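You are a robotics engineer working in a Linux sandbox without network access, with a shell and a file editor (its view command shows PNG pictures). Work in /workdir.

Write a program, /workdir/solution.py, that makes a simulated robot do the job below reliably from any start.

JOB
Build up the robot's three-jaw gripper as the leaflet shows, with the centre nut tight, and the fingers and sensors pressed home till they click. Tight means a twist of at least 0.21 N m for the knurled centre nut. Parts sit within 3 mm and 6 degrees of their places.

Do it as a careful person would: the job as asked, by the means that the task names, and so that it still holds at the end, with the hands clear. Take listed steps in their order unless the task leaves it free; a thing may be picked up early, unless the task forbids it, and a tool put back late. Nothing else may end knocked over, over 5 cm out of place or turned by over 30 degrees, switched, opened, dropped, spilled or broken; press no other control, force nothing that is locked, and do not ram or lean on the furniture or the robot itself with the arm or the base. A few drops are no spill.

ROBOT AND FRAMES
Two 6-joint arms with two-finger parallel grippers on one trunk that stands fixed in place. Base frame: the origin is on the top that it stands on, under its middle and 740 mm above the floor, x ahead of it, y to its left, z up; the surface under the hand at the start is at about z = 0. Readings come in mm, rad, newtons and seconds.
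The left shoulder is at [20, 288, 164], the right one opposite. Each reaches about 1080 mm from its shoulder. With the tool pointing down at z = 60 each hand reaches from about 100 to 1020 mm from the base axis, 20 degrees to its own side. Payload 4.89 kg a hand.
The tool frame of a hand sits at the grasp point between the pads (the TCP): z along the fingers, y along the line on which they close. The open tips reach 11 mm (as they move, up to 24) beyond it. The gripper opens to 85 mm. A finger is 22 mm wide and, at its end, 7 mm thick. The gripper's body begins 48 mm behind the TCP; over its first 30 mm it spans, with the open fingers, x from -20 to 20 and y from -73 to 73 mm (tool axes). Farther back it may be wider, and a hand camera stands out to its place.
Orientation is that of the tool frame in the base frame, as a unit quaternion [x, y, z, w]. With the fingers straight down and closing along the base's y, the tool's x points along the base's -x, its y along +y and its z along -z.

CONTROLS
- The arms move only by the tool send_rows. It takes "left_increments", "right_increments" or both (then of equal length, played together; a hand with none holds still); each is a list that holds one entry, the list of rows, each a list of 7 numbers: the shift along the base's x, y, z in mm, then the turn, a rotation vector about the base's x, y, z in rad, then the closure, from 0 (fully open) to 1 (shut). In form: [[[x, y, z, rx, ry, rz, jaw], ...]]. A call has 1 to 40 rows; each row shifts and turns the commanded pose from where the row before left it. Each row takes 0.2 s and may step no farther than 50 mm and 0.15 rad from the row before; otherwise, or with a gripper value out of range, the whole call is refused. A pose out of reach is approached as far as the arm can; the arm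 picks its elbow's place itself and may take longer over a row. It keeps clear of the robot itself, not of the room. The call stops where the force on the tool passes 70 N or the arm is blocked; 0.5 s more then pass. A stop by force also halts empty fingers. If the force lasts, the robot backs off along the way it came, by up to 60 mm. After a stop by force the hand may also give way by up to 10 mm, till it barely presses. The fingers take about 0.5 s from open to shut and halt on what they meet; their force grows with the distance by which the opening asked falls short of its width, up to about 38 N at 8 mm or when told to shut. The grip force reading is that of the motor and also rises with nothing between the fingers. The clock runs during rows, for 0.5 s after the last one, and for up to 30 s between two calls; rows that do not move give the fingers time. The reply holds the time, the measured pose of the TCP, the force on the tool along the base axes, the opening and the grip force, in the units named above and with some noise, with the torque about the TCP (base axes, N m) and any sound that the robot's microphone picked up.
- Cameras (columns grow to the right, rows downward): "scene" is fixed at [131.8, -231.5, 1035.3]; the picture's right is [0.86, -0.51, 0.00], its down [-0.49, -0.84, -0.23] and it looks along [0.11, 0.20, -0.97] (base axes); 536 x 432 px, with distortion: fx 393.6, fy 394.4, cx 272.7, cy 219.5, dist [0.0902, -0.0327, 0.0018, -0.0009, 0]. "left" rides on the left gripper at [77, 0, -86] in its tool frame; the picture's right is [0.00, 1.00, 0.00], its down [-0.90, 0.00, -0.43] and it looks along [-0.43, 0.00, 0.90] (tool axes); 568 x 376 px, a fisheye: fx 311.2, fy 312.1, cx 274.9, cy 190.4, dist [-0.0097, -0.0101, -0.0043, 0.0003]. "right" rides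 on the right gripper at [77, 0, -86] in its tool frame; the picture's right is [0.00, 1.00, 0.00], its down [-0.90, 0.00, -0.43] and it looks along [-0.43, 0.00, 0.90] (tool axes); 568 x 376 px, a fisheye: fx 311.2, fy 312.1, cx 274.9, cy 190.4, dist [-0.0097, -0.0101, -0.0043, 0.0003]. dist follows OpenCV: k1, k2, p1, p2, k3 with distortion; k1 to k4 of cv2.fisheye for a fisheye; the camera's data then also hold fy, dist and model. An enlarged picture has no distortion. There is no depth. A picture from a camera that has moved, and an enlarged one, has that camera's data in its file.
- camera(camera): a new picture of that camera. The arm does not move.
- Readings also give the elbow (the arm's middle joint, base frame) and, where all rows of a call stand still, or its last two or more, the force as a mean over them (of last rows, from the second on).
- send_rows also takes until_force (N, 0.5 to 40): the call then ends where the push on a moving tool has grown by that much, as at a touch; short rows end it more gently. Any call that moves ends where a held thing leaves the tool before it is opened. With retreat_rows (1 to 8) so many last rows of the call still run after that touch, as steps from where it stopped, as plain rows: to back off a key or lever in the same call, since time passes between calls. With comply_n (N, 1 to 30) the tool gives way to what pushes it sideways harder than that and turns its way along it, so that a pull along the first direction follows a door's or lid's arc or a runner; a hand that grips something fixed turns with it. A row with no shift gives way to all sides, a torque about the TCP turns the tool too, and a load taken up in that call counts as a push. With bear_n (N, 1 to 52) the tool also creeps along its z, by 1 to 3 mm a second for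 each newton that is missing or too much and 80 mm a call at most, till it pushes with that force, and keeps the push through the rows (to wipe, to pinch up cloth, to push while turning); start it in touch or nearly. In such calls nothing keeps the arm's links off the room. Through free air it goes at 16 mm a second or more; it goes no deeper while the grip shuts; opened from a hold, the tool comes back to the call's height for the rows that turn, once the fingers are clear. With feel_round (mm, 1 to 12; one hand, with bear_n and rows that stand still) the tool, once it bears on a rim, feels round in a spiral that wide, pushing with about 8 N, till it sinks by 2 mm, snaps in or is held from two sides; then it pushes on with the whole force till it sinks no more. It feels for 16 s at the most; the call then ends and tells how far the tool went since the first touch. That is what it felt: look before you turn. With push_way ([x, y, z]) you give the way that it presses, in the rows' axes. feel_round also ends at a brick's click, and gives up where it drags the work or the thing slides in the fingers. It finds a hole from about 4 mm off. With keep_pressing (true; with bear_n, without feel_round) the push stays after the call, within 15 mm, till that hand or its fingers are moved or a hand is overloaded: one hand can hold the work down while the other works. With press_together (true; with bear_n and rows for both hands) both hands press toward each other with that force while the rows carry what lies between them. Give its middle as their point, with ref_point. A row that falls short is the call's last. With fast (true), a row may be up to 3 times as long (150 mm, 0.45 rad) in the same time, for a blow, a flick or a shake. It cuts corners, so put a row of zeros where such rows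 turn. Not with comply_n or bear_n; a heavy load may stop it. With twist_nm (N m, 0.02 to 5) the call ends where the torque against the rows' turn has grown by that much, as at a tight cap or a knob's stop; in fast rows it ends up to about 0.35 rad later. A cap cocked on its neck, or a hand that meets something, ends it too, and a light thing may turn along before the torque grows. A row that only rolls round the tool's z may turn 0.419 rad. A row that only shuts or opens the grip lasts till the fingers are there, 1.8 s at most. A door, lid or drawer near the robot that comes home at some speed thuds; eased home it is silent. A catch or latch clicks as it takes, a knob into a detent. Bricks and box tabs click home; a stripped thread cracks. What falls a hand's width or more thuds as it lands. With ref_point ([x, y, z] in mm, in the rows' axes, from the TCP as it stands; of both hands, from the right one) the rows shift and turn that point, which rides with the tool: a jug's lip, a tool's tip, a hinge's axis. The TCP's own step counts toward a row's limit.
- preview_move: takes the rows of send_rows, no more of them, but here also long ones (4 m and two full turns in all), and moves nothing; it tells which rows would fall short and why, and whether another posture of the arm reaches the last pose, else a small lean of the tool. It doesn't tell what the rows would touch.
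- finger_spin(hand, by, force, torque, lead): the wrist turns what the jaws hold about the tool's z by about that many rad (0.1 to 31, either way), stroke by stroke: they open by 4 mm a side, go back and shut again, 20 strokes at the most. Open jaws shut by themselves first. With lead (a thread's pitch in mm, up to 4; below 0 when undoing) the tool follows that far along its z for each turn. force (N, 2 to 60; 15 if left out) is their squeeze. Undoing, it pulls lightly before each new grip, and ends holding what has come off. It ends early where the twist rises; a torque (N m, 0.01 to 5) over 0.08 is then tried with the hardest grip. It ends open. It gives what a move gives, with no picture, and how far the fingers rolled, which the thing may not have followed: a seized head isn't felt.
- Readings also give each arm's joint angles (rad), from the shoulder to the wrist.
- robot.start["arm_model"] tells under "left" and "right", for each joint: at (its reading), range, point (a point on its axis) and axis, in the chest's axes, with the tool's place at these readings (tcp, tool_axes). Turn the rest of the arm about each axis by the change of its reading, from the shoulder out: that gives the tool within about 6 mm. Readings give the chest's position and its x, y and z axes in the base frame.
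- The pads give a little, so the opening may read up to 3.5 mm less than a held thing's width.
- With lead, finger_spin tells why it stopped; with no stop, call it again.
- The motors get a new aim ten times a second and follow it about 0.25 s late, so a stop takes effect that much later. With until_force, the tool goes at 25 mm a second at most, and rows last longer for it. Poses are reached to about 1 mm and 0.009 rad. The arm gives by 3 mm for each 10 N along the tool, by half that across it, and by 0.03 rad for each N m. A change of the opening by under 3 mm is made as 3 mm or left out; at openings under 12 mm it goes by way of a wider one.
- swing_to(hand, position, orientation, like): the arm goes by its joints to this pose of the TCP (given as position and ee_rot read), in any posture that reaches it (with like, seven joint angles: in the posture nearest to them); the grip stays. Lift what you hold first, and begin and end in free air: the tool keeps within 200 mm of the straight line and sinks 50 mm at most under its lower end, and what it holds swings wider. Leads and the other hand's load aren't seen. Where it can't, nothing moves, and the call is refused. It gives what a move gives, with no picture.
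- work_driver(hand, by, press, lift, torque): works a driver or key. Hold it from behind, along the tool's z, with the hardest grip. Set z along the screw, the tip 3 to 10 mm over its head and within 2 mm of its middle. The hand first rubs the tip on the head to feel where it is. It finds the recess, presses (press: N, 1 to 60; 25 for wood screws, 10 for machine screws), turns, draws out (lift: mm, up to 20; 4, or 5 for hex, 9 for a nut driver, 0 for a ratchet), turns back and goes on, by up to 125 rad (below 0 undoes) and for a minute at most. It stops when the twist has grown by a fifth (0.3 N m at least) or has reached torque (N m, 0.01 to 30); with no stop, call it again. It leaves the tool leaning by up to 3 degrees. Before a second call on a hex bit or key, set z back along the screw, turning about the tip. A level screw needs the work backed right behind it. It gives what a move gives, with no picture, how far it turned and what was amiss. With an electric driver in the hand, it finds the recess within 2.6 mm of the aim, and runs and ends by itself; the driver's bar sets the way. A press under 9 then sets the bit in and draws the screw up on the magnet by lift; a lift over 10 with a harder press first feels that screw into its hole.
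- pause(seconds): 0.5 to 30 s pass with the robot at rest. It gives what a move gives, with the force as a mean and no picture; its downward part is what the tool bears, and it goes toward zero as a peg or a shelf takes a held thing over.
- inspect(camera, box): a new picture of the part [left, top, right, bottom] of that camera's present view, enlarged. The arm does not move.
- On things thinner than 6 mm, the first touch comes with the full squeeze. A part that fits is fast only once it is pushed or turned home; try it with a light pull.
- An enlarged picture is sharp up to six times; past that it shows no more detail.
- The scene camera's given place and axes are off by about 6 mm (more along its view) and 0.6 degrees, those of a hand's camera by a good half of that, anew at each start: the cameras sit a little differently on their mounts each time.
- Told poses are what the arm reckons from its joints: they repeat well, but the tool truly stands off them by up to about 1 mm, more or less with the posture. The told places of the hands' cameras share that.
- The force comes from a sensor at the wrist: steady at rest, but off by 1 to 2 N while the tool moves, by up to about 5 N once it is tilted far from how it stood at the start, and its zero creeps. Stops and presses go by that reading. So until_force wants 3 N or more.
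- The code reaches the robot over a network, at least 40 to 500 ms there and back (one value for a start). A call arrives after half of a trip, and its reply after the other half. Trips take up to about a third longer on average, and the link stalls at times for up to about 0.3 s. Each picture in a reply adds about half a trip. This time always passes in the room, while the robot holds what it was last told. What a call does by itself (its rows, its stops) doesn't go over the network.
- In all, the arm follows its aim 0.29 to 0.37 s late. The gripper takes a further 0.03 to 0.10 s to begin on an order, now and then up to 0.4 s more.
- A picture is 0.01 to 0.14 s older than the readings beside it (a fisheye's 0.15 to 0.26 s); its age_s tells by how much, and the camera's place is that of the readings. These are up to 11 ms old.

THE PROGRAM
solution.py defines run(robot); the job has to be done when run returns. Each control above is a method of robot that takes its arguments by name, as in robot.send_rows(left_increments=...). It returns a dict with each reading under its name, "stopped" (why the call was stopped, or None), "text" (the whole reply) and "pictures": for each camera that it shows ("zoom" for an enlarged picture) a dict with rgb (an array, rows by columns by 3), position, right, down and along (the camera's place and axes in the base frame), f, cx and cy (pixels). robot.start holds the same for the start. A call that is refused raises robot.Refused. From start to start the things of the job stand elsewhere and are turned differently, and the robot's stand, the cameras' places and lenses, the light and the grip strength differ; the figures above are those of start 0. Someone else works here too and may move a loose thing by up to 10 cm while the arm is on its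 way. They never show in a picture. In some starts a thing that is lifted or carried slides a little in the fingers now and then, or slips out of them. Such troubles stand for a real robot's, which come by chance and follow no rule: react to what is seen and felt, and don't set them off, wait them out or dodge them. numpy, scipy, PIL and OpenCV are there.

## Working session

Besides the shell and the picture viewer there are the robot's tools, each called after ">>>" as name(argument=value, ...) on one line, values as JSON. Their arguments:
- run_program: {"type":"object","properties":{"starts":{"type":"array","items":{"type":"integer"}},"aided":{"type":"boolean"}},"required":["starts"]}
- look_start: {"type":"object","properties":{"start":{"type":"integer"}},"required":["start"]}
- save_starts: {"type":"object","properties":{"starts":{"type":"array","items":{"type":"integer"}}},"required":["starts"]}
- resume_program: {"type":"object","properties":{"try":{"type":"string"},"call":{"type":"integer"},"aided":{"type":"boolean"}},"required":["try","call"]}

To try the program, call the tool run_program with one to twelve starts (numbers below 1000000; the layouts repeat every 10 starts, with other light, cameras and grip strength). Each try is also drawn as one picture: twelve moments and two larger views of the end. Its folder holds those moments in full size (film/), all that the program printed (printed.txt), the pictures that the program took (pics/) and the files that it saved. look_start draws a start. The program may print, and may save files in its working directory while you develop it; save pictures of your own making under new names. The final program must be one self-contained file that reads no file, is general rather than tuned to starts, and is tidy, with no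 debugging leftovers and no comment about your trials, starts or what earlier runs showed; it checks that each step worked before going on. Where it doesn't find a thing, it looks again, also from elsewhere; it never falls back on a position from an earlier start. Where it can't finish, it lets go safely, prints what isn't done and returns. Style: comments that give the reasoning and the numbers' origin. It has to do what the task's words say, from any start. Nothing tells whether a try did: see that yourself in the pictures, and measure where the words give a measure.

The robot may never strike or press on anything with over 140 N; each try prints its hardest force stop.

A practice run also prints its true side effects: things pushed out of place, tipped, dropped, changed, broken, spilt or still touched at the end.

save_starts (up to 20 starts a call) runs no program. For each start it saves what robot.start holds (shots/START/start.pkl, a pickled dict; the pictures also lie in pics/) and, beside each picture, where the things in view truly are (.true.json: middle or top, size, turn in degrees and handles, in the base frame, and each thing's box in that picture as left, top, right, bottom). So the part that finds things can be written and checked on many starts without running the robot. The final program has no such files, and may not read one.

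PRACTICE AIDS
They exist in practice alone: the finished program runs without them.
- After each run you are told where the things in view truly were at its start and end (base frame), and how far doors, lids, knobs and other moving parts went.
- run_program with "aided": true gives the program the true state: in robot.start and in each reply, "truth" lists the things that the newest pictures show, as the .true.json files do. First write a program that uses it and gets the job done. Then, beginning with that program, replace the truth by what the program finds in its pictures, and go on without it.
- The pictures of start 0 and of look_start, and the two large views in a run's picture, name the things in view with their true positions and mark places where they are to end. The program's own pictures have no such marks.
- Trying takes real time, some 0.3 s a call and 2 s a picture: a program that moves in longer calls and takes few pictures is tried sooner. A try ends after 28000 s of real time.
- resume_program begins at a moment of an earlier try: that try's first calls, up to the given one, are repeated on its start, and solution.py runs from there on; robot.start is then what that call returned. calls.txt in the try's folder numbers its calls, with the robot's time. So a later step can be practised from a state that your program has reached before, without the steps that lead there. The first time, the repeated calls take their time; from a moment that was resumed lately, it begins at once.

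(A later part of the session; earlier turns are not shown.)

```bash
            camera = views[i].pose
            return (camera @ inv(frame(x[:3], x[3:6])) @ inv(camera)
                    @ frame(x[10 + 3 * i:13 + 3 * i]) @ rough @ upright(x[6:9], x[9]))

        x, share = fit(views, BODY, posed, [4] * 3 + [0.008] * 3 + [5, 5, 0.4, 0.05] + [0.25] * 3 * len(views),
                       start=poses)
        if share < SURE + 0.1:
            raise Setback("the pictures of the body do not agree")
        arm.mount = arm.mount @ frame(x[:3], x[3:6])
        arm.body = self.bench.body = rough @ upright(x[6:9], x[9])
        log(arm.side, 'mount', ps(arm.mount), 'body', ps(arm.body), round(share, 2))  #DEV

    def prepare(self):
        self.use(None)
        for arm in self.arms:
            self.park(arm)
        views = self.overviews()
        self.bench.find_fixtures(views)
        for arm in self.arms:
            self.calibrate(arm)
        self.bench.survey([View(view.picture, arm.mount, view.hand) for view, arm in zip(views, self.arms)])

    def turn_to(self, spot, eyes=()):
        """Brings the camera to where nothing hides the spot, and to see it from another side
        (by 45 degrees, if it can) than from those eyes. Returns whether the arm could."""
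        rise, options = self.over(tool(spot))[2, 3] - spot[2], []
        probes = np.array([spot + polar(9, a, 3) for a in around(6)])
        for yaw, lean in product(around(12), rad([0, -16])):
            pose = tool(spot, yaw, lean) @ frame((0, 0, -rise / np.cos(lean)))
            eye = (pose @ self.arm.camera)[:3, 3]
            alike = sum(max(0, 0.8 - norm(unit(eye - spot) - unit(other - spot))) for other in eyes)
            options.append((abs(lean) + 5 * hidden(self.bench.assembly(), probes, eye, 0).mean() + 6 * alike, pose))
        route, _ = self.choose(options)
        if route:
            self.arm.aim_opening(60)
            self.arm.move(*route)
        return bool(route)

    def study(self, part):
        """Measures from two sides a part that doesn't plainly stand on its foot."""
        bench, spot = self.bench, part.patch
        views = [self.arm.look(spot, part.kind.radius + 35)]
        self.turn_to(spot, [views[0].eye])
        views.append(self.arm.look(spot, part.kind.radius + 35))
        bench.loose.remove(part)
        others = bench.assembly() + [(other.kind.shape, other.pose) for other in bench.loose if other.share > SURE]
        kinds = bench.missing([NUT, FINGER]) if part.kind.colour == "grey" else [part.kind]
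        found = [find_standing(view, kinds, view.project(part.heart), bench.floors(spot), others) for view in views]
        for new in found:
            new.pose, new.share = refine(views, new.kind.shape, new.pose, (3, 3, 2, 0.002, 0.002, 0.1), others)
        # Of two fits that are about as good, the standing one is the likelier.
        standing = max(found, key=lambda new: new.share)
        found = [new for kind in kinds for new in find_fallen(views, kind, spot, bench.floors(spot)[0], others)
                 if new.share > standing.share + 0.06]
        best = max(found, key=lambda new: new.share, default=standing)
        log('  study', best.kind.name, ps(best.pose), 'centre', apply(best.pose, UP * best.kind.extent(UP) / 2).round(1), 'tilt', round(np.degrees(tilt_of(best.pose))), round(best.share, 2), 'standing', round(standing.share, 2), 'call', DBG['calls'])  #DEV
        study_dump(self, part, views, others, best)  #DEV
        if best.share > SURE:
            # Two views give the height to about 2 mm; the floor gives it better.
            lowest = apply(best.pose, best.kind.skin)[:, 2].min()
            for floor in bench.floors(spot):
                if abs(lowest - floor) < 2.5:
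                    best.pose = raised(best.pose, floor - lowest)
            bench.loose.append(best)
        return best

    def examine(self, spot, kind):
        """Looks at what is around a spot. Returns the part of this kind there, if there is one."""
        seen = self.bench.sight(self.arm.look(spot, 95), spot, 65, kind)
        for part in sorted(seen, key=lambda part: (part.share < SURE, norm(part.heart - spot))):
            # An upright shape can find as many as 0.7 of its edges on a part that stands on its head.
            if part.kind.areas == kind.areas and part.share < (SURE + 0.1 if kind is JAW else 0.72):
                part = self.study(part)
            if part.kind is kind and part.share > SURE:
                return part
        return None

    def leads(self, kind):
        """Spots at which to look for a part: after a setback on top of the assembly, where it
        would be in the way; where one was last seen, or shows in a new overview; and then all
        round the assembly, which hides some of the bench."""
        bench = self.bench
        if self.setbacks:
            yield np.r_[bench.body[:2, 3], bench.deck + 6]
        for renew in (False, True):
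            if renew:
                bench.survey(self.overviews())
            likely = [part for part in bench.loose
                      if part.kind is kind or (renew and part.kind.areas == kind.areas)]
            likely.sort(key=lambda part: (part.kind is not kind, bench.off_plate(part.heart) < 0,
                                          bench.off_plate(part.heart)))
            yield from [np.r_[part.heart[:2], 15] for part in likely]
        yield from apply(bench.body, [polar(100, a, 15 - BODY_TOP) for a in around(6)])

    def fetch(self, kind):
        """Takes a part of this kind from wherever it is."""
        for spot in self.leads(kind):
            part = None
            # An arm is cramped within about 330 mm of its own foot.
            for arm in sorted(self.arms, key=lambda arm: (norm(spot[:2] - arm.foot) < 330, arm is not self.arm,
                                                          -norm(spot[:2] - arm.foot))):
                self.use(arm)
                if self.turn_to(spot):
                    part = self.examine(spot, kind)
                    if not part:
                        break
                    if self.take(part):
                        return
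            # If it is hemmed in, its nearest neighbour is moved away.
            for other in sorted(self.bench.loose, key=lambda other: norm(other.heart - part.heart)) if part else ():
                if (other is not part and other.share > SURE and other.kind not in (BLOCK, SENSOR)
                        and norm(other.heart - part.heart) < other.kind.radius + 45 and self.take(other)):
                    raise Setback(f"a {other.kind.name} is in the way of the {kind.name}")
        raise Setback(f"no {kind.name} was found within reach")

    # ---- taking and leaving parts

    def take(self, part):
        """Picks a part up. Returns whether the arm could get at it."""
        arm, kind, options = self.arm, part.kind, []
        for cost, hold, width in holds(part):
            room = self.room(part.pose @ hold, width + SPARE, but=part)
            if room > 0.5:
                options.append((cost - min(room, 10) / 5, part.pose @ hold, hold, width))
        route, option = self.choose(options)
        if not route:
            return False
        _, goal, hold, width = option
        arm.aim_opening(width + SPARE)
        arm.move(*route[:-1], raised(goal, 50))
        # It may have been moved meanwhile, so it is measured once more just before it is gripped.
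        view = arm.look(apply(part.pose, kind.skin), 10)
        others = self.bench.things(but=part)
        part.pose, share = locate(view, kind.shape, [part.pose], 5, (3, 3, 0.1, 0.002, 0.002, 0.05), others)
        log(kind.name, arm.side, 'table', ps(part.pose), round(share, 2), 'hold', ps(hold @ DOWN), 'lean', round(np.degrees(np.arcsin(goal[2, 0]))), 'cost', round(option[0], 1), 'w', round(width, 1))  #DEV
        overlay('table', view, (kind.shape, part.pose, others))  #DEV
        if share < SURE - 0.1:
            raise Setback(f"the {kind.name} is no longer where it was")
        goal = part.pose @ hold
        arm.move(raised(goal, 32), pace=15)
        arm.line_up(goal)
        arm.lower(arm.pose[2, 3] - goal[2, 3], 5, 8)
        if arm.pose[2, 3] > goal[2, 3] + 3:
            raise Setback(f"the fingers met something above the {kind.name}")
        arm.open_to(0)
        log('  gripped', arm.opening, arm.reading('gripper_force'), arm.reading('contact_force'), ps(inv(goal) @ arm.pose))  #DEV
        if abs(arm.opening - width + 1) > 3.5:
            arm.open_to(max(width, arm.opening) + SPARE)
            raise Setback(f"the {kind.name} was not caught properly")
        self.bench.loose.remove(part)
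        self.load, self.held = part, inv(arm.pose) @ part.pose
        self.see_load(self.look_at_load(), lifted=False)
        arm.move(raised(arm.pose, 25), pace=8)
        return True

    def feel_load(self):
        if self.arm.opening < 2:
            raise Setback(f"the {self.load.kind.name} has slipped out")

    def look_at_load(self, *also):
        return self.arm.look(np.vstack([apply(self.arm.pose @ self.held, self.load.kind.skin), *also]), 14)

    def see_load(self, view, lifted=True):
        """Measures how the part sits in the fingers, where, once lifted, it may have slid down or swung."""
        self.feel_load()
        arm, shape = self.arm, self.load.kind.shape
        pads = arm.pose @ frame((0, 0, tip_reach(arm.opening) - 5))
        known = arm.pose @ self.held
        slides = range(-6, 16, 3) if lifted else [0]
        pose, share = locate(view, shape, [raised(known, -slide) for slide in slides], 3.5,
                             (2, 1.5, 2, 0.003, 0.003, 0.01), axes=pads)
        guesses = [raised(pads @ frame(turn=(0, swing, 0)) @ inv(pads) @ known, -slide)
                   for swing in rad(np.arange(-30, 31, 6)) for slide in slides]
        swung, swung_share = locate(view, shape, guesses, 7, (2, 1.5, 2, 0.02, 0.1, 0.02), axes=pads)
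        log('  in hand', ps(inv(known) @ pose), round(share, 2), '| swung', ps(inv(known) @ swung), round(swung_share, 2), arm.opening)  #DEV
        # Gleams on a part's edges can look like a swing of up to 4 degrees.
        if swung_share > share + 0.1 and norm(rotvec(inv(known) @ swung)) > rad(5):
            pose, share = swung, swung_share
        overlay('hand', view, (shape, pose, []))  #DEV
        if share < SURE - 0.1:
            return
        # The picture gives the distance along the line of sight to only about 4 mm. So on that line
        # the part is put at the height where it rests or, if lifted, straight below where it was.
        shift = (pose @ inv(known) @ pads - pads)[:3, 3]
        shift -= pads[:3, 1] * (shift @ pads[:3, 1])
        sight, sigma = unit(pads[:3, 3] - view.eye), (0.3, 0.3, 1.2) if lifted else (1, 1, 0.3)
        miss, slope = shift / sigma, sight / sigma
        along = -miss @ slope / (slope @ slope + 1 / 4 ** 2)
        self.held = inv(arm.pose) @ frame(along * sight) @ pose
        log('  slide' if lifted else '  ref', (pads[:3, :3].T @ (shift + along * sight)).round(1), 'swing', np.degrees(pads[:3, :3].T @ rotvec(pose @ inv(known))).round(1), round(share, 2)); held_truth(self, known)  #DEV

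    def let_go(self):
        """Opens just wide enough and draws the hand straight up."""
        self.arm.open_to(self.arm.opening + 7)
        self.load = None
        self.arm.move(raised(self.arm.pose, 50), pace=12)

    def free_places(self, up):
        """Poses on open spots of the bench for the load, with that side of it up, the roomiest first."""
        now, kind = self.arm.pose @ self.held, self.load.kind
        level = Rotation.align_vectors([UP], [now[:3, :3] @ up])[0] * Rotation.from_matrix(now[:3, :3])
        spots = [np.array([x, y, kind.extent(-up)]) for x in range(160, 401, 40) for y in range(-280, 281, 40)
                 if norm((x, y) - self.arm.foot) > 330]
        spots.sort(key=lambda spot: 0.1 * norm(spot - now[:3, 3]) - min(self.bench.gap(spot[None]), kind.radius + 75))
        return [upright(spot, yaw) @ frame(turn=level.as_rotvec()) for spot in spots[:3] for yaw in around(12)]

    def set_down(self):
        """Puts the load down, as nearly upright as its hold allows. A sensor can't stand on the
        bench: it goes back into its block, or lies as it lay."""
        arm, part, kind = self.arm, self.load, self.load.kind
        up = part.pose[2, :3] if kind is SENSOR else righted(part, inv(self.held))[0]
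        homing = kind is SENSOR and up[2] > 0.9
        options = []
        for place in [part.pose @ upright(yaw=yaw) for yaw in around(12)] if homing else self.free_places(up):
            # A part that is left lying needs room beyond its head for the hand that rights it.
            after = tool(place[:3, 3] + 25 * UP, np.arctan2(-place[1, 2], -place[0, 2]), LEANS[0])
            cost = 2 * self.bench.crowding(after) - min(self.room(after, 45), 10) / 5 if up[2] < 0.5 else 0
            if self.room(raised(place, 3) @ inv(self.held), arm.opening + 7) > (0 if homing else 5):
                options.append((cost, place @ inv(self.held), place))
        route, option = self.choose(options)
        if not route:
            raise Setback(f"there is no room to put the {kind.name} down")
        self.carry(*route[:-1], raised(route[-1], 40))
        self.see_load(self.look_at_load())
        arm.move(raised(option[2], 25) @ inv(self.held), pace=12)
        arm.lower(29, 2, 4)
        if homing and self.height(option[2]) > 6:
            arm.press(8, feel_round=3)
        log('  set down', ps(arm.pose @ self.held), 'tilt', round(np.degrees(np.arccos(min(1, up[2])))), 'height', round(self.height(option[2]), 1))  #DEV
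        self.bench.loose.append(Part(kind, arm.pose @ self.held))
        self.let_go()

    # ---- fitting parts

    def held_well(self, goal):
        """Whether the hand has room at this pose. The nut, to be spun, has to be on the tool's axis too."""
        if self.load.kind is NUT and (tilt_of(goal @ DOWN) > rad(3) or norm(self.held[:2, 3]) > 2.5):
            return False
        return self.room(raised(goal, 4), self.arm.opening + 7) > -1

    def seat_options(self, seat):
        """Tool poses that bring the load to its seat with room for the hand."""
        kind, options = self.load.kind, []
        place = self.bench.body @ seat
        # A part that was taken up at a slant is stood on the bench first, if it can stand.
        if righted(self.load, inv(self.held))[1] or (tilt_of(self.held @ DOWN) > rad(20) and kind is not SENSOR):
            return options
        if not kind.folds:
            # A round part's own turn is of no account: start with the camera outboard of the seat.
            place = place @ upright(yaw=np.pi - yaw_of(inv(self.held) @ DOWN))
        for spin in around(kind.folds or 24):
            pose = place @ upright(yaw=spin) @ inv(self.held)
            room = self.room(raised(pose, 3), self.arm.opening + 7)
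            # From outboard nothing on the body stands between the camera and a seat off the middle.
            inboard = 1 + np.cos(yaw_of(pose @ DOWN) - yaw_of(self.bench.body @ seat))
            if self.held_well(pose):
                options.append((inboard * (norm(seat[:2, 3]) > 1) - min(room, 2), pose))
        return options

    def see_seat(self, view, seat):
        """Where the seat is, measured in the same picture as the load."""
        bench, load = self.bench, [(self.load.kind.shape, self.arm.pose @ self.held)]
        body, share = refine([view], BODY, bench.body, (0.4, 0.4, 0.2, 0.001, 0.001, 0.002),
                             bench.things()[1:] + load, reaches=NEAR[1:])
        log('  body', ps(inv(bench.body) @ body), round(share, 2))  #DEV
        items = [(BODY, body, bench.things()[1:] + load)]  #DEV
        place = (body if share > SURE else bench.body) @ seat
        if self.load.kind is FINGER:
            # A jaw has over 1 mm of play along its slot, so the finger is aimed at the pin itself.
            at = min((at for kind, at in bench.fitted if kind is JAW), key=lambda at: norm((at - seat)[:2, 3]))
            jaw, share = locate(view, JAW.shape, [bench.body @ at], 2.5, (1, 1, 0.2, 0.002, 0.002, 0.02),
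                                bench.things(but=at) + load)
            log('  jaw', ps(inv(bench.body @ at) @ jaw), round(share, 2))  #DEV
            items.append((JAW.shape, jaw, bench.things(but=at) + load))  #DEV
            if share > SURE - 0.1:
                place[:2, 3] = jaw[:2, 3]
        overlay('seat', view, *items)  #DEV
        return place

    def height(self, place):
        """How far the load's underside is above its place."""
        self.feel_load()
        return (self.arm.pose @ self.held)[2, 3] - place[2, 3]

    def insert(self, seat):
        """From above the seat: measures, lowers the load in and feels whether it is down."""
        arm, kind = self.arm, self.load.kind
        view = self.look_at_load(apply(self.bench.body @ seat, UP * kind.enter))
        self.see_load(view)
        place = self.see_seat(view, seat)
        goal = place @ inv(self.held)
        if not self.held_well(goal):
            raise Setback(f"the {kind.name} has turned in the fingers")
        arm.move(raised(goal, kind.enter + 12), pace=10)
        if not arm.lower(9, 3, 5):
            arm.line_up(raised(goal, kind.enter + 3))
            arm.lower(kind.enter + 7, 2, 5)
        log('  touch', ps(inv(place) @ arm.pose @ self.held), 'call', DBG['calls'])  #DEV
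        if self.height(place) > kind.proud:
            arm.press(10, feel_round=2.5)
            arm.ease()
            log('  felt', ps(inv(place) @ arm.pose @ self.held))  #DEV
        # It may have slid a little since the picture; what counts is that it is well past the rim.
        return self.height(place) < min(kind.proud + 3.5, kind.enter - 0.5)

    def bring(self, kind, seat):
        """Fetches a part and puts it into its seat. The hand still holds it."""
        self.fetch(kind)
        route, _ = self.choose(self.seat_options(seat))
        if not route:
            raise Setback(f"the {kind.name} has to be put down for a better hold")
        seat = inv(self.bench.body) @ route[-1] @ self.held
        self.link.heard = ""
        for route in (route[:-1], [], []):
            self.carry(*route, raised(self.bench.body @ seat, kind.enter + 22) @ inv(self.held))
            if self.insert(seat):
                return
        raise Setback(f"the {kind.name} does not go in")

    def reach_down(self, point, opening):
        """Brings the empty hand's fingertips straight down to a point on the assembly, or to a touch."""
        poses = [tool(point + UP * tip_reach(opening), yaw) for yaw in around(12)]
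        route, _ = self.choose([(-min(self.room(pose, opening), 3), pose) for pose in poses])
        if not route:
            raise Setback("the hand can't get to the assembly")
        self.arm.aim_opening(opening)
        self.arm.move(*route[:-1], raised(route[-1], 25))
        self.arm.lower(25, 3, 5)

    def press_home(self, kind, place):
        """Presses till it clicks. Push fits take 24 N at most; where the pads slip on the part
        before that, the shut fingertips press on its top."""
        arm = self.arm
        if self.load:
            for force in (20, 24, 28):
                if not self.link.clicked():
                    arm.press(force)
            arm.ease()
            self.let_go()
        if not self.link.clicked():
            self.reach_down(apply(place, UP * kind.extent(UP)), 0)
            arm.press(32)
            arm.ease()
            arm.move(raised(arm.pose, 40), pace=12)
        if not self.link.clicked():
            raise Setback(f"the {kind.name} has not clicked")

    def tighten(self, place):
        """Runs the nut down the M8 stud (1.25 mm pitch), then proves its twist with a stroke of its own."""
        arm, width = self.arm, NUT.widths[0]
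        # The hand sinks by about 4 mm in a call; put back to this height, it stays above the jaws' pins.
        tips = apply(place, UP * (NUT.tips + 3))
        if not self.load:
            self.reach_down(tips + 4 * UP, width + SPARE)
        self.load = None        # it stays on the stud from here on
        for _ in range(6):
            reply = self.link.call("finger_spin", hand=arm.side, by=31, force=20, torque=1.3 * TIGHT, lead=1.25)
            arm.aim_opening(width + SPARE)
            roll = np.clip(arm.roll(arm.pose), -2, 2)
            arm.move(tool(tips + UP * tip_reach(width), arm.heading(arm.pose) + roll))
            truth(self.link, 'knurled')  #DEV
            if "stopped" in reply["text"]:
                arm.open_to(0)
                gripped = abs(arm.opening - width) < 3.5
                stop = gripped and arm.send([[0, 0, 0, 0, 0, -0.02, 1]] * 30, twist_nm=1.2 * TIGHT)["stopped"]
                arm.open_to(width + SPARE)
                if not gripped:
                    break
                if stop and "torque" in stop:
                    arm.move(raised(arm.pose, 50), pace=12)
                    return
        raise Setback("the centre nut does not come tight")

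    def seated(self, kind, seat, leeway):
        """Looks, from up to three sides, whether such a part sits within leeway mm and 5 degrees of
        that place. The camera looks at a slant, so a part that sits too high shows off to one side."""
        place, eyes = self.bench.body @ seat, []
        # The body is modelled without its slots; set 1.5 mm lower, it lets the tops of what is in them show.
        others = [(BODY, raised(self.bench.body, -1.5))] + self.bench.assembly()[1:]
        for _ in range(3):
            if eyes or norm((self.arm.pose - place)[:2, 3]) > 15:
                self.turn_to(apply(place, kind.heart), eyes)
            view = self.arm.look(apply(place, kind.skin), 14)
            pose, share = locate(view, kind.shape, [place], 3, (1, 1, 0.1, 0.01, 0.01, 0.03), others)
            log('  seated', ps(inv(place) @ pose), round(share, 2))  #DEV
            overlay('seated', view, (kind.shape, pose, others))  #DEV
            error = inv(place) @ pose
            if share > SURE and norm(error[:3, 3]) < leeway and norm(rotvec(error)) < rad(5):
                return True
            eyes.append(view.eye)
        return False

    def fit_part(self, kind, seat):
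        # After a setback the part may be there already: the nut anywhere along its thread.
        if not (self.setbacks and self.arm and self.seated(kind, raised(seat, 3.5 * (kind is NUT)), 3)):
            self.bring(kind, seat)
        if kind is NUT:
            self.tighten(self.bench.body @ seat)
        elif kind.clicks:
            self.press_home(kind, self.bench.body @ seat)
        elif self.load:
            self.let_go()
        # The job allows 3 mm. Jaws and fingers have 1.4 mm of play, the parts on the stud next to none.
        if not self.seated(kind, seat, 2.5 if norm(seat[:2, 3]) > 1 else 1.7):
            raise Setback(f"the {kind.name} does not show in its place")
        truth(self.link, kind.name)  #DEV
        self.bench.fitted.append((kind, seat))

    # ---- setbacks

    def recover(self):
        """Gets the hand empty and up in free air."""
        if self.load:
            self.arm.send(self.arm.rest(2))
            if self.arm.opening > 2:
                self.set_down()
            else:
                # Where it fell, and what it hit, is not known: the bench has to be looked over anew.
                self.load, self.bench.loose = None, []
        if self.arm:
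            self.arm.move(self.over(self.arm.pose))

    def attempt(self, step, *arguments):
        """Tries a step till it works. Righting a fallen part alone can take four rounds."""
        for self.setbacks in range(10):
            try:
                if self.setbacks or self.load:
                    self.recover()
                step(*arguments)
                return True
            except Setback as setback:
                print(f"Setback: {setback}")
                log('SETBACK', setback, 'call', DBG['calls']); setback_dump(self, arguments)  #DEV
        return False


def run(robot):
    job = Job(robot)
    if job.attempt(job.prepare):
        for kind, seat in STEPS:
            snapshot(job)  #DEV
            if not job.attempt(job.fit_part, kind, seat):
                break
    if not job.attempt(job.use, None):
        print("Not done: the hand could not be brought clear.")
    left = [kind.name for kind, _ in STEPS[len(job.bench.fitted):]]
    print("Not done: " + ", ".join(left) if left else "The gripper is built up.")
E
python3 - <<'E'
import sys; sys.path.insert(0,'/workdir/dev')
from sub import *
sub('src/10_geometry.py',('from itertools import islice, product','from itertools import product'))
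sub('dev/hooks.py',('T@job.load.pose','T@job.held'),
("(job.load.kind.name,job.load.pose),loose=[(p.kind.name,p.pose,p.sure)","(job.load.kind.name,job.load.pose,job.held),loose=[(p.kind.name,p.pose,p.share)"),
('def overlay(','''def setback_dump(job,arguments):
    k=arguments[0].name if arguments and arguments[0] else None
    if k: truth(job.link,k,True); snapshot(job,'back')
def study_dump(job,part,views,others,best):
    ts=[t for t in DBG['truth'] or [] if norm(np.subtract(t['centre'],part.patch))<40] if 'truth' in job.link.robot.start else []
    ts.sort(key=lambda t:norm(np.subtract(t['centre'],part.patch)))
    log('  TRUE',[(t['name'].split()[-1],t['centre'],t['tilt']) for t in ts[:1]])
    for i,v in enumerate(views): overlay('study%d'%i,v,(best.kind.shape,best.pose,others))
    b=job.bench
    pickle.dump(dict(pics=[v.picture for v in views],mount=job.arm.mount,hands=[v.hand[1] for v in views],part=(part.kind.name,part.pose,part.patch),truth=ts,body=b.body,
        fitted=[(k.name,p) for k,p in b.fitted],loose=[(p.kind.name,p.pose,p.share) for p in b.loose]),open('study%04d.pkl'%DBG['calls'],'wb'))
def overlay('''))
sub('dev/mkresume.py',("job.load=Part(K[d['load'][0]],d['load'][1])","job.load=Part(K[d['load'][0]],d['load'][1]); job.held=d['load'][2]"))
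E
./mk.sh dev/hooks.py; cat > dev/t_holds.py <<'E'
from data import *
for s in range(10,20):
    d=pickle.load(open(f'/workdir/runs/010_start{s}/survey.pkl','rb'))
    vs=[View(d[k],np.eye(4),None) for k in ('left','right')]
    for v in vs: v.hand=(hand_shape(87),v.pose@inv(CAM))
    b=Bench([np.array([60,420.]),np.array([60,-420.])]); b.find_fixtures(vs); b.body=upright((260,-50 if b.body[1,3]<-25 else 0,68)); t=time.time(); b.survey(vs)
    print(s,len(b.loose),sorted(p.kind.name.split()[-1][:2] for p in b.loose),round(time.time()-t,1))
for k,tilt,spin in ((FINGER,90,0),(SENSOR,90,0),(JAW,90,90),(JAW,108,0),(NUT,90,0),(NUT,180,0),(RING,129,0),(RING,90,0),(RING,180,0)):
    T=frame(turn=(0,rad(tilt),0))@upright(yaw=rad(spin)); p=Part(k,raised(T,k.extent(-T[2,:3])))
    H=sorted(holds(p),key=lambda h:h[0]); print(k.name,tilt,len(H))
    for c,h,w in H[:2]:
        g=p.pose@h; up,ft=righted(p,h); corners=apply(h,[(x,0,tip_reach(w)) for x in (-11,11)])
        print('   cost %.1f w %.1f lean %d waist in pad'%(c,w,np.degrees(np.arcsin(g[2,0]))),(apply(inv(h),UP*k.waist)-(0,0,tip_reach(w))).round(1),'release tilt %d final %d corner above floor at place %.1f'%(np.degrees(np.arccos(min(1,up[2]))),np.degrees(ft),(corners@up).min()+k.extent(-up)))
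E
python3 dev/t_holds.py | tr -d "'"
```

```text
10 14 [bl, co, fi, fi, fi, fi, ja, ja, ja, nu, nu, ri, se, se] 0.3
11 16 [bl, co, fi, fi, fi, fi, fi, fi, ja, ja, ja, nu, nu, ri, se, se] 0.3
12 20 [bl, co, fi, fi, fi, fi, fi, fi, fi, fi, fi, fi, ja, ja, ja, nu, nu, ri, se, se] 0.3
13 18 [bl, co, fi, fi, fi, fi, fi, fi, fi, ja, ja, ja, nu, nu, nu, ri, se, se] 0.3
14 17 [bl, co, fi, fi, fi, fi, fi, fi, fi, ja, ja, ja, nu, nu, ri, se, se] 0.3
15 17 [bl, co, fi, fi, fi, fi, fi, fi, fi, ja, ja, ja, nu, nu, ri, se, se] 0.3
16 18 [bl, co, fi, fi, fi, fi, fi, fi, ja, ja, ja, nu, nu, nu, nu, ri, se, se] 0.3
17 17 [bl, co, fi, fi, fi, fi, fi, fi, ja, ja, ja, nu, nu, nu, ri, se, se] 0.3
18 16 [bl, co, fi, fi, fi, fi, fi, fi, fi, ja, ja, ja, nu, ri, se, se] 0.3
19 17 [bl, co, fi, fi, fi, fi, fi, ja, ja, ja, nu, nu, nu, nu, ri, se, se] 0.3
gripper finger 90 240
   cost 7.0 w 15.0 lean 54 waist in pad [-8.5  0.  -5.7] release tilt 0 final 0 corner above floor at place 0.2
   cost 7.0 w 15.0 lean -35 waist in pad [ 8.8 -0.  -4.9] release tilt 0 final 0 corner above floor at place -3.0
jaw sensor 90 240
   cost 7.1 w 14.0 lean -35 waist in pad [ 8.  0. -3.] release tilt 0 final 0 corner above floor at place 13.7
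   cost 7.2 w 14.0 lean 54 waist in pad [-8.9  0.  -5.4] release tilt 0 final 0 corner above floor at place 15.2
base jaw 90 240
   cost 5.8 w 26.0 lean -18 waist in pad [ 0.1 -0.  -2.6] release tilt 16 final 0 corner above floor at place -1.1
   cost 6.2 w 26.0 lean -18 waist in pad [ 4. -0. -3.] release tilt 16 final 0 corner above floor at place -4.5
base jaw 108 240
   cost 5.1 w 16.0 lean -35 waist in pad [-0. -0. -6.] release tilt 17 final 0 corner above floor at place -1.3
   cost 5.7 w 16.0 lean -35 waist in pad [ 4. -0. -6.] release tilt 17 final 0 corner above floor at place -4.6
centre nut 90 240
   cost 4.8 w 27.6 lean -18 waist in pad [ 0. -0. -6.] release tilt 16 final 0 corner above floor at place 0.7
   cost 5.1 w 27.6 lean -35 waist in pad [-0. -0. -6.] release tilt 0 final 0 corner above floor at place -1.5
centre nut 180 720
   cost 13.3 w 27.6 lean -35 waist in pad [ 8. -0. -3.] release tilt 90 final 90 corner above floor at place -3.5
   cost 13.3 w 27.6 lean -35 waist in pad [ 8. -0. -3.] release tilt 90 final 90 corner above floor at place -3.5
wedge ring 129 240
   cost 5.1 w 32.0 lean -35 waist in pad [ 0. -0. -6.] release tilt 38 final 0 corner above floor at place 3.1
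   cost 5.5 w 32.0 lean 54 waist in pad [-0.  0. -6.] release tilt 39 final 0 corner above floor at place 4.3
wedge ring 90 240
   cost 4.5 w 32.0 lean 0 waist in pad [ 0.  0. -6.] release tilt 34 final 0 corner above floor at place 2.5
   cost 4.8 w 32.0 lean -18 waist in pad [-0. -0. -6.] release tilt 16 final 0 corner above floor at place -1.1
wedge ring 180 720
   cost 11.4 w 32.0 lean -35 waist in pad [-0. -0. -6.] release tilt 90 final 90 corner above floor at place 3.5
   cost 11.4 w 32.0 lean -35 waist in pad [ 0.  0. -6.] release tilt 90 final 90 corner above floor at place 3.5
```

```bash
cd /workdir && wc -l src/*.py dev/*.py && cat mk.sh && cat src/10_geometry.py src/20_parts.py
```

```text
   189 src/10_geometry.py
   157 src/20_parts.py
   233 src/30_vision.py
   169 src/40_arm.py
   129 src/50_bench.py
   613 src/60_job.py
    38 dev/base.py
    20 dev/col.py
    12 dev/data.py
    56 dev/dims.py
    25 dev/dims2.py
     7 dev/dims3.py
    20 dev/dims4.py
    33 dev/dims5.py
    93 dev/exp1.py
    22 dev/exp2.py
    11 dev/exp3.py
    12 dev/exp4.py
    61 dev/hooks.py
    23 dev/mkresume.py
    11 dev/mont.py
    15 dev/resume.py
    11 dev/sub.py
     9 dev/t.py
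    12 dev/t_cal.py
    32 dev/t_hand.py
    13 dev/t_holds.py
    10 dev/t_plate.py
    15 dev/t_survey.py
    19 dev/t_yaw.py
    33 dev/tri.py
    83 dev/vis.py
  2186 total
#!/bin/bash
# ./mk.sh            -> final build (DEV lines stripped);  ./mk.sh dev/hooks.py [more] -> dev build
cd /workdir
if [ $# -eq 0 ]; then cat src/*.py | grep -v '#DEV$' > solution.py; else cat src/*.py "$@" > solution.py; fi
python3 -m py_compile solution.py
from dataclasses import dataclass
from functools import lru_cache
from itertools import product

import cv2
import numpy as np
from scipy.optimize import least_squares
from scipy.spatial.transform import Rotation

inv = np.linalg.inv
norm = np.linalg.norm
rad = np.radians
UP = np.array([0, 0, 1.0])


class Setback(Exception):
    """A step did not work out; it may be tried again."""


# ---------------------------------------------------------------- geometry

def frame(at=(0, 0, 0), turn=(0, 0, 0)):
    """A 4 x 4 pose from a position and a rotation vector."""
    pose = np.eye(4)
    pose[:3, :3] = cv2.Rodrigues(np.array(turn, float))[0]
    pose[:3, 3] = at
    return pose


def upright(at=(0, 0, 0), yaw=0.0):
    return frame(at, (0, 0, yaw))


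def apply(pose, points):
    return np.asarray(points, float) @ pose[:3, :3].T + pose[:3, 3]


def raised(pose, by):
    return frame((0, 0, by)) @ pose


def rotvec(pose):
    return Rotation.from_matrix(pose[:3, :3]).as_rotvec()


def yaw_of(pose):
    return np.arctan2(pose[1, 0] - pose[0, 1], pose[0, 0] + pose[1, 1])


def tilt_of(pose):
    return np.arccos(np.clip(pose[2, 2], -1, 1))


def unit(vector):
    return vector / norm(vector)


def wrapped(angle, period=2 * np.pi):
    return (angle + period / 2) % period - period / 2


def polar(radius, angle, z=0.0):
    return np.array([radius * np.cos(angle), radius * np.sin(angle), z])


def around(count):
    """So many angles, evenly over a full turn."""
    return np.arange(count) * 2 * np.pi / count


class Shape:
    """A thing as cones and boxes, which hide and obstruct, and the edges seen on it."""

    def __init__(self, pitch):
        self.pitch = pitch              # mm between the points along an edge
        self.cones, self.boxes = [], []
        self.points, self.ways = np.zeros((0, 3)), np.zeros((0, 3))
        self.bevels = np.zeros((0, 2, 3))   # of a rounded edge: its radius times its faces' normals

    def _add(self, points, ways, bevel=0.0):
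        self.points = np.vstack([self.points, points])
        self.ways = np.vstack([self.ways, ways])
        self.bevels = np.vstack([self.bevels, np.broadcast_to(bevel, (len(points), 2, 3))])
        return self

    def _line(self, start, end):
        span = np.subtract(end, start, dtype=float)
        count = max(1, round(norm(span) / self.pitch))
        return (start + np.outer((np.arange(count) + 0.5) / count, span),
                np.tile(span / norm(span), (count, 1)))

    def path(self, corners):
        for start, end in zip(corners[:-1], corners[1:]):
            self._add(*self._line(start, end))
        return self

    def arc(self, radius, z, at=(0, 0), start=0.0, end=2 * np.pi):
        count = max(1, round(radius * (end - start) / self.pitch))
        a = start + (np.arange(count) + 0.5) / count * (end - start)
        return self._add(np.c_[at[0] + radius * np.cos(a), at[1] + radius * np.sin(a), 0 * a + z],
                         np.c_[-np.sin(a), np.cos(a), 0 * a])

    def turned(self, profile, at=(0, 0), rims=True):
        """A solid of revolution from (radius, z) pairs, bottom first."""
        for radius, z in profile if rims else ():
            self.arc(radius, z, at)
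        for (r0, z0), (r1, z1) in zip(profile[:-1], profile[1:]):
            if z1 > z0:
                self.cones.append((at[0], at[1], r0, z0, r1, z1))
        return self

    def block(self, low, high, rims=True, bevel=0.0):
        low, high = np.minimum(low, high), np.maximum(low, high)
        self.boxes.append((low, high))
        for axis, signs in product(range(3) if rims else (), product((-1, 1), repeat=2)):
            along, faces = np.eye(3)[axis], np.delete(np.eye(3), axis, 0) * np.c_[list(signs)]
            ends = [(low + high + (faces.sum(0) + end * along) * (high - low)) / 2 for end in (-1, 1)]
            self._add(*self._line(*ends), bevel * faces)
        return self

    def edges(self, eye):
        """Points and directions of the edges and outlines that show from the eye."""
        # A rounded edge shows in its middle if both its faces do, else where the eye grazes it.
        facing = np.einsum("nij,nj->ni", self.bevels, eye - self.points)
        mix = np.where((facing > 0).all(1, keepdims=True), 1, np.abs(facing[:, ::-1]) + 1e-9)
        inset = np.einsum("ni,nij->nj", mix / norm(mix, axis=1, keepdims=True) - 1, self.bevels)
        points, ways = [self.points], [self.ways]
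        for x, y, r0, z0, r1, z1 in self.cones:
            # A cone's outline is where its normal is square to the line of sight.
            reach = r0 + (r1 - r0) / (z1 - z0) * (eye[2] - z0)
            off_axis = np.hypot(eye[0] - x, eye[1] - y)
            if abs(reach) < off_axis:
                for side in (-1, 1):
                    a = np.arctan2(eye[1] - y, eye[0] - x) + side * np.arccos(reach / off_axis)
                    line = self._line(polar(r0, a, z0) + (x, y, 0), polar(r1, a, z1) + (x, y, 0))
                    points.append(line[0])
                    ways.append(line[1])
        points, ways = np.vstack(points), np.vstack(ways)
        seen = ~self.hides(points, eye)
        points[:len(inset)] += inset
        return points[seen], ways[seen]

    def hides(self, points, eye, skin=0.08):
        """Which points lie behind the solids, each shrunk by skin, as seen from the eye."""
        ray = eye - points
        ray[np.abs(ray) < 1e-9] = 1e-9
        hidden = np.zeros(len(points), bool)
        for low, high in self.boxes:
            a, b = (low + skin - points) / ray, (high - skin - points) / ray
            hidden |= np.minimum(a, b).max(1).clip(0) < np.maximum(a, b).min(1).clip(None, 1)
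        for x, y, r0, z0, r1, z1 in self.cones:
            a, b = (np.array([[z0 + skin], [z1 - skin]]) - points[:, 2]) / ray[:, 2]
            enter, leave = np.minimum(a, b).clip(0), np.maximum(a, b).clip(None, 1)
            slope = (r1 - r0) / (z1 - z0)
            u, v = points[:, 0] - x, points[:, 1] - y
            r, dr = r0 - skin + slope * (points[:, 2] - z0), slope * ray[:, 2]
            # Along the ray, distance from the axis squared less radius squared is a parabola.
            square = ray[:, 0] ** 2 + ray[:, 1] ** 2 - dr ** 2
            linear = u * ray[:, 0] + v * ray[:, 1] - r * dr
            t = np.array([enter, leave, np.clip(-linear / square.clip(1e-9), enter, leave)])
            inside = (square * t * t + 2 * linear * t + u * u + v * v - r * r).min(0) < 0
            hidden |= (enter < leave) & inside
        return hidden

    def skin(self, pitch):
        """Points on the solids' surfaces, about pitch mm apart."""
        points = []
        for low, high in self.boxes:
            lines = [np.linspace(a, b, 2 + int((b - a) / pitch)) for a, b in zip(low, high)]
            grid = np.stack(np.meshgrid(*lines), -1).reshape(-1, 3)
            points += list(grid[((grid == low) | (grid == high)).any(1)])
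        for x, y, r0, z0, r1, z1 in self.cones:
            for radius, z in np.linspace((r0, z0), (r1, z1), 2 + int((z1 - z0) / pitch)):
                points += [polar(radius, a, z) + (x, y, 0) for a in around(24)]
        return np.array(points)

    def gap(self, points):
        """The least distance from the points to the solids; below 0 inside one."""
        outside = [np.maximum(low - points, points - high) for low, high in self.boxes]
        for x, y, r0, z0, r1, z1 in self.cones:
            outside.append(np.c_[np.hypot(points[:, 0] - x, points[:, 1] - y) - max(r0, r1),
                                 np.maximum(z0 - points[:, 2], points[:, 2] - z1)])
        return min((norm(d.clip(0), axis=1) + d.max(1).clip(None, 0)).min() for d in outside)


def hidden(things, points, eye, margin):
    """Which points lie behind any of the (shape, pose) things, each grown by the margin."""
    return np.any([shape.hides(apply(inv(at), points), apply(inv(at), eye), -margin) for shape, at in things], axis=0)

# ---------------------------------------------------------------- the parts
# All sizes are in mm, measured by fitting these shapes to enlarged pictures from several
# sides (good to about 0.1 mm). A part's origin is the middle of its underside; the
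# body's is the middle of its top face, with x along the slot between the two lugs.

TIGHT = 0.21            # N m, as the job asks
BODY_TOP = 68.0         # above the bench
PLATE_TOP = 10.0
SLOT_DEPTH = 12.0
STUD_TOP, COVER_TOP, COVER_DISC, JAW_TOP = 27.0, 18.3, 6.1, 9.0
JAW_RADIUS = 30.7       # the middle of the cover's windows
LUG_RADIUS, LUG_TOP = 57.5, -14.0
SLOTS = rad([0, 120, -120])
LUGS = rad([60, -60])


def oblong(x0, x1, y, z):
    return [(x0, -y, z), (x1, -y, z), (x1, y, z), (x0, y, z), (x0, -y, z)]


def body_shape():
    shape = Shape(1.3).arc(47.5, 0).turned([(47.5, -58), (47.5, 0)], rims=False)
    shape.turned([(5, 0), (5, 9.7), (4, 9.7), (4, 25.8), (2.9, STUD_TOP)], rims=False)
    shape.arc(2.9, STUD_TOP)
    # The plate's edges are rounded, so they show a little inside and below its corners.
    shape.block((-61, -74, -BODY_TOP), (61, 74, -58.7), rims=False)
    shape.path(oblong(-61.4, 61.4, 74.3, -58.6))
    # Bolt heads, label and air fittings: in the way, and not to be taken for loose parts.
    for side in (-1, 1):
        for x in (-50, 50):
            shape.block((x - 7, side * 55, -58), (x + 7, side * 69, -54), rims=False)
        shape.block((-57, side * 12, -40), (-43, side * 25, -28), rims=False)
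    shape.block((-60, -31, -58), (-46, 31, -55.5), rims=False)
    for a in SLOTS:
        shape.path(apply(upright(yaw=a), oblong(14.2, 44.75, 8.6, 0)[:4]))
        shape.arc(16.6, 0, start=a + rad(33), end=a + rad(87))
    for a in LUGS:
        at = polar(LUG_RADIUS, a)
        shape.arc(4.3, LUG_TOP, at).arc(8.8, LUG_TOP, at, a - rad(80), a + rad(80))
        shape.turned([(8.8, -36), (8.8, LUG_TOP)], at, rims=False)
    return shape


def cover_shape():
    shape = Shape(1.2).turned([(47.45, 0), (47.45, COVER_DISC), (16.9, COVER_DISC), (16.9, 17.4), (16, COVER_TOP)])
    for a in SLOTS:
        shape.path(apply(upright(yaw=a), oblong(19.7, 41.7, 5.8, COVER_DISC)))
    return shape.arc(5.2, COVER_TOP)


@dataclass(eq=False)
class Kind:
    """A sort of part: how it looks, how it is held and how it goes into its place."""

    name: str
    shape: Shape
    colour: str
    areas: tuple            # least and most mm2 that show in that colour
    folds: int = 0          # it looks the same after 1/folds of a turn; 0 if it is round
    widths: tuple = ()      # between the pads, along its y and, if it can be held so too, its x
    tips: float = 0.0       # height of the fingertips on it: as deep a hold as its place allows
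    aside: float = 0.0      # the pads stand this far off its axis, to clear what is beside its place
    waist: float = 0.0      # height on it of the stout portion by which it is taken up once it has fallen
    rights: float = 0.0     # degrees of tilt from which it safely settles on its foot: 2/3 of its tipping angle
    enter: float = 0.0      # height above its seat at which it first meets the assembly
    proud: float = 2.5      # if it comes to rest higher above its seat than this, it has caught on something
    clicks: bool = False    # it is a push fit
    stands: float = 0.0     # height of its underside where it is kept

    def __post_init__(self):
        self.skin = self.shape.skin(5)
        self.heart = UP * self.skin[:, 2].mean()
        self.radius = norm(self.skin[:, :2], axis=1).max()

    def extent(self, way):
        return (self.skin @ way).max()

    def attitudes(self):
        """All the ways in which it can be turned, near enough together for a fit to start from."""
        return [upright(yaw=yaw) @ frame(turn=(0, tilt, 0)) @ upright(yaw=spin)
                for tilt in rad(np.arange(0, 181, 15)) for yaw in around(max(1, round(36 * np.sin(tilt))))
                for spin in around(12)[:12 // (self.folds or 12)]]


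BODY = body_shape()
BLOCK = Kind("sensor block", Shape(1.0).block((-42, -20, 0), (42, 20, 24)),
             "grey", (1800, 6500), folds=2)
RING = Kind("wedge ring",
            Shape(0.8).turned([(16, 0), (16, 1)], rims=False).arc(5.4, 0).arc(5.4, 22.5)
            .turned([(15.95, 1), (15.95, 10.3), (14.8, 11.5), (10, 11.5), (10, 21.3), (8.8, 22.5)]),
            "bronze", (300, 1400), widths=(20,), tips=12.5, waist=7, rights=42, enter=STUD_TOP + SLOT_DEPTH)
JAW = Kind("base jaw",
           Shape(0.7).block((-13, -8, 0), (13, 8, 11), bevel=1).block((-9.8, -4.9, 9), (9.8, 4.9, 21), bevel=0.5)
           .path(oblong(-9.8, 9.8, 4.9, 11)).turned([(3, 21), (3, 29.1), (1.8, 31)]),
           "black", (150, 1100), folds=2, widths=(10, 19.5), tips=13, waist=7.5, rights=27, enter=SLOT_DEPTH)
COVER = Kind("slotted cover", cover_shape(),
             "orange", (2500, 9500), folds=3, widths=(34,), tips=9, aside=3, rights=42, enter=STUD_TOP)
NUT = Kind("centre nut",
           Shape(0.8).turned([(9, 0), (9, 4.6), (13.8, 4.6), (13.8, 17), (13, 18)], rims=False)
           .arc(9, 0).arc(4.3, 0).arc(13, 18).arc(4.3, 18),
           "grey", (110, 1100), widths=(28,), tips=5.5, waist=11, rights=27,
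           enter=STUD_TOP - COVER_TOP, proud=7.9)
FINGER = Kind("gripper finger",
              Shape(0.8).turned([(7.5, 0), (7.5, 11), (7.5, 23.5), (5, 26.5), (5, 41.2), (3.5, 43.5)]),
              "grey", (110, 1100), widths=(15,), tips=6, waist=16, rights=15, enter=10, clicks=True)
SENSOR = Kind("jaw sensor",
              Shape(0.8).turned([(2.7, 0), (3.9, 1.7), (3.9, 18.7)], rims=False).arc(3.9, 1.7)
              .turned([(7, 18.7), (7, 44), (5.5, 46), (3.8, 46), (3.8, 52.3), (3.4, 53)]),
              "yellow", (50, 650), widths=(14,), tips=25, aside=3.5, waist=31, rights=15,
              enter=18, clicks=True, stands=6)

# The leaflet's steps: what goes where on the body.
STEPS = ([(RING, upright((0, 0, -SLOT_DEPTH)))]
         + [(JAW, upright(polar(JAW_RADIUS, a, -SLOT_DEPTH), a)) for a in SLOTS]
         + [(COVER, upright()), (NUT, upright((0, 0, COVER_TOP)))]
         + [(FINGER, upright(polar(JAW_RADIUS, a, JAW_TOP), a)) for a in SLOTS]
         + [(SENSOR, upright(polar(LUG_RADIUS, a, LUG_TOP - SENSOR.enter), a)) for a in LUGS])


@dataclass(eq=False)
class Part:
    """A thing in the room, and the share of its edges that were found: none if it is only a patch of colour."""

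    kind: Kind
    pose: np.ndarray
    share: float = 0.0
    patch: np.ndarray = None    # the middle of its patch, taken to be as low as a lying part

    @property
    def heart(self):
        return apply(self.pose, self.kind.heart)


def tip_reach(opening):
    """How far the fingertips stand beyond the TCP: the arc of their 57 mm links that
    gives the stated 11 mm when open and 24 mm when shut."""
    return np.sqrt(57.15 ** 2 - (opening / 2 - 5.8) ** 2) - 32.9


def hand_shape(opening):
    """The robot's own hand in the tool frame, from its stated sizes: pads, their brackets,
    links, palm, camera and wrist."""
    shape, tip, inner = Shape(1.0), tip_reach(opening), opening / 2
    for side in (-1, 1):
        shape.block((-11, side * inner, tip - 38), (11, side * (inner + 7), tip), rims=False)
        shape.block((-8, side * inner, tip - 38), (8, side * (inner + 16), tip - 7), rims=False)
        shape.block((-19, side * inner, -48), (19, side * (inner + 38), tip - 38), rims=False)
    shape.block((-20, -60, -78), (20, 60, -48), rims=False)
    shape.block((0, -25, -135), (100, 25, -100), rims=False)
    return shape.turned([(45, -170), (45, -90)], rims=False)


@lru_cache(None)
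def hand_points(opening):
    """Points all over the hand, with the camera's front, which hides nothing from its own lens."""
    return hand_shape(opening).block((55, -25, -100), (100, 25, -70), rims=False).skin(5.5)
```

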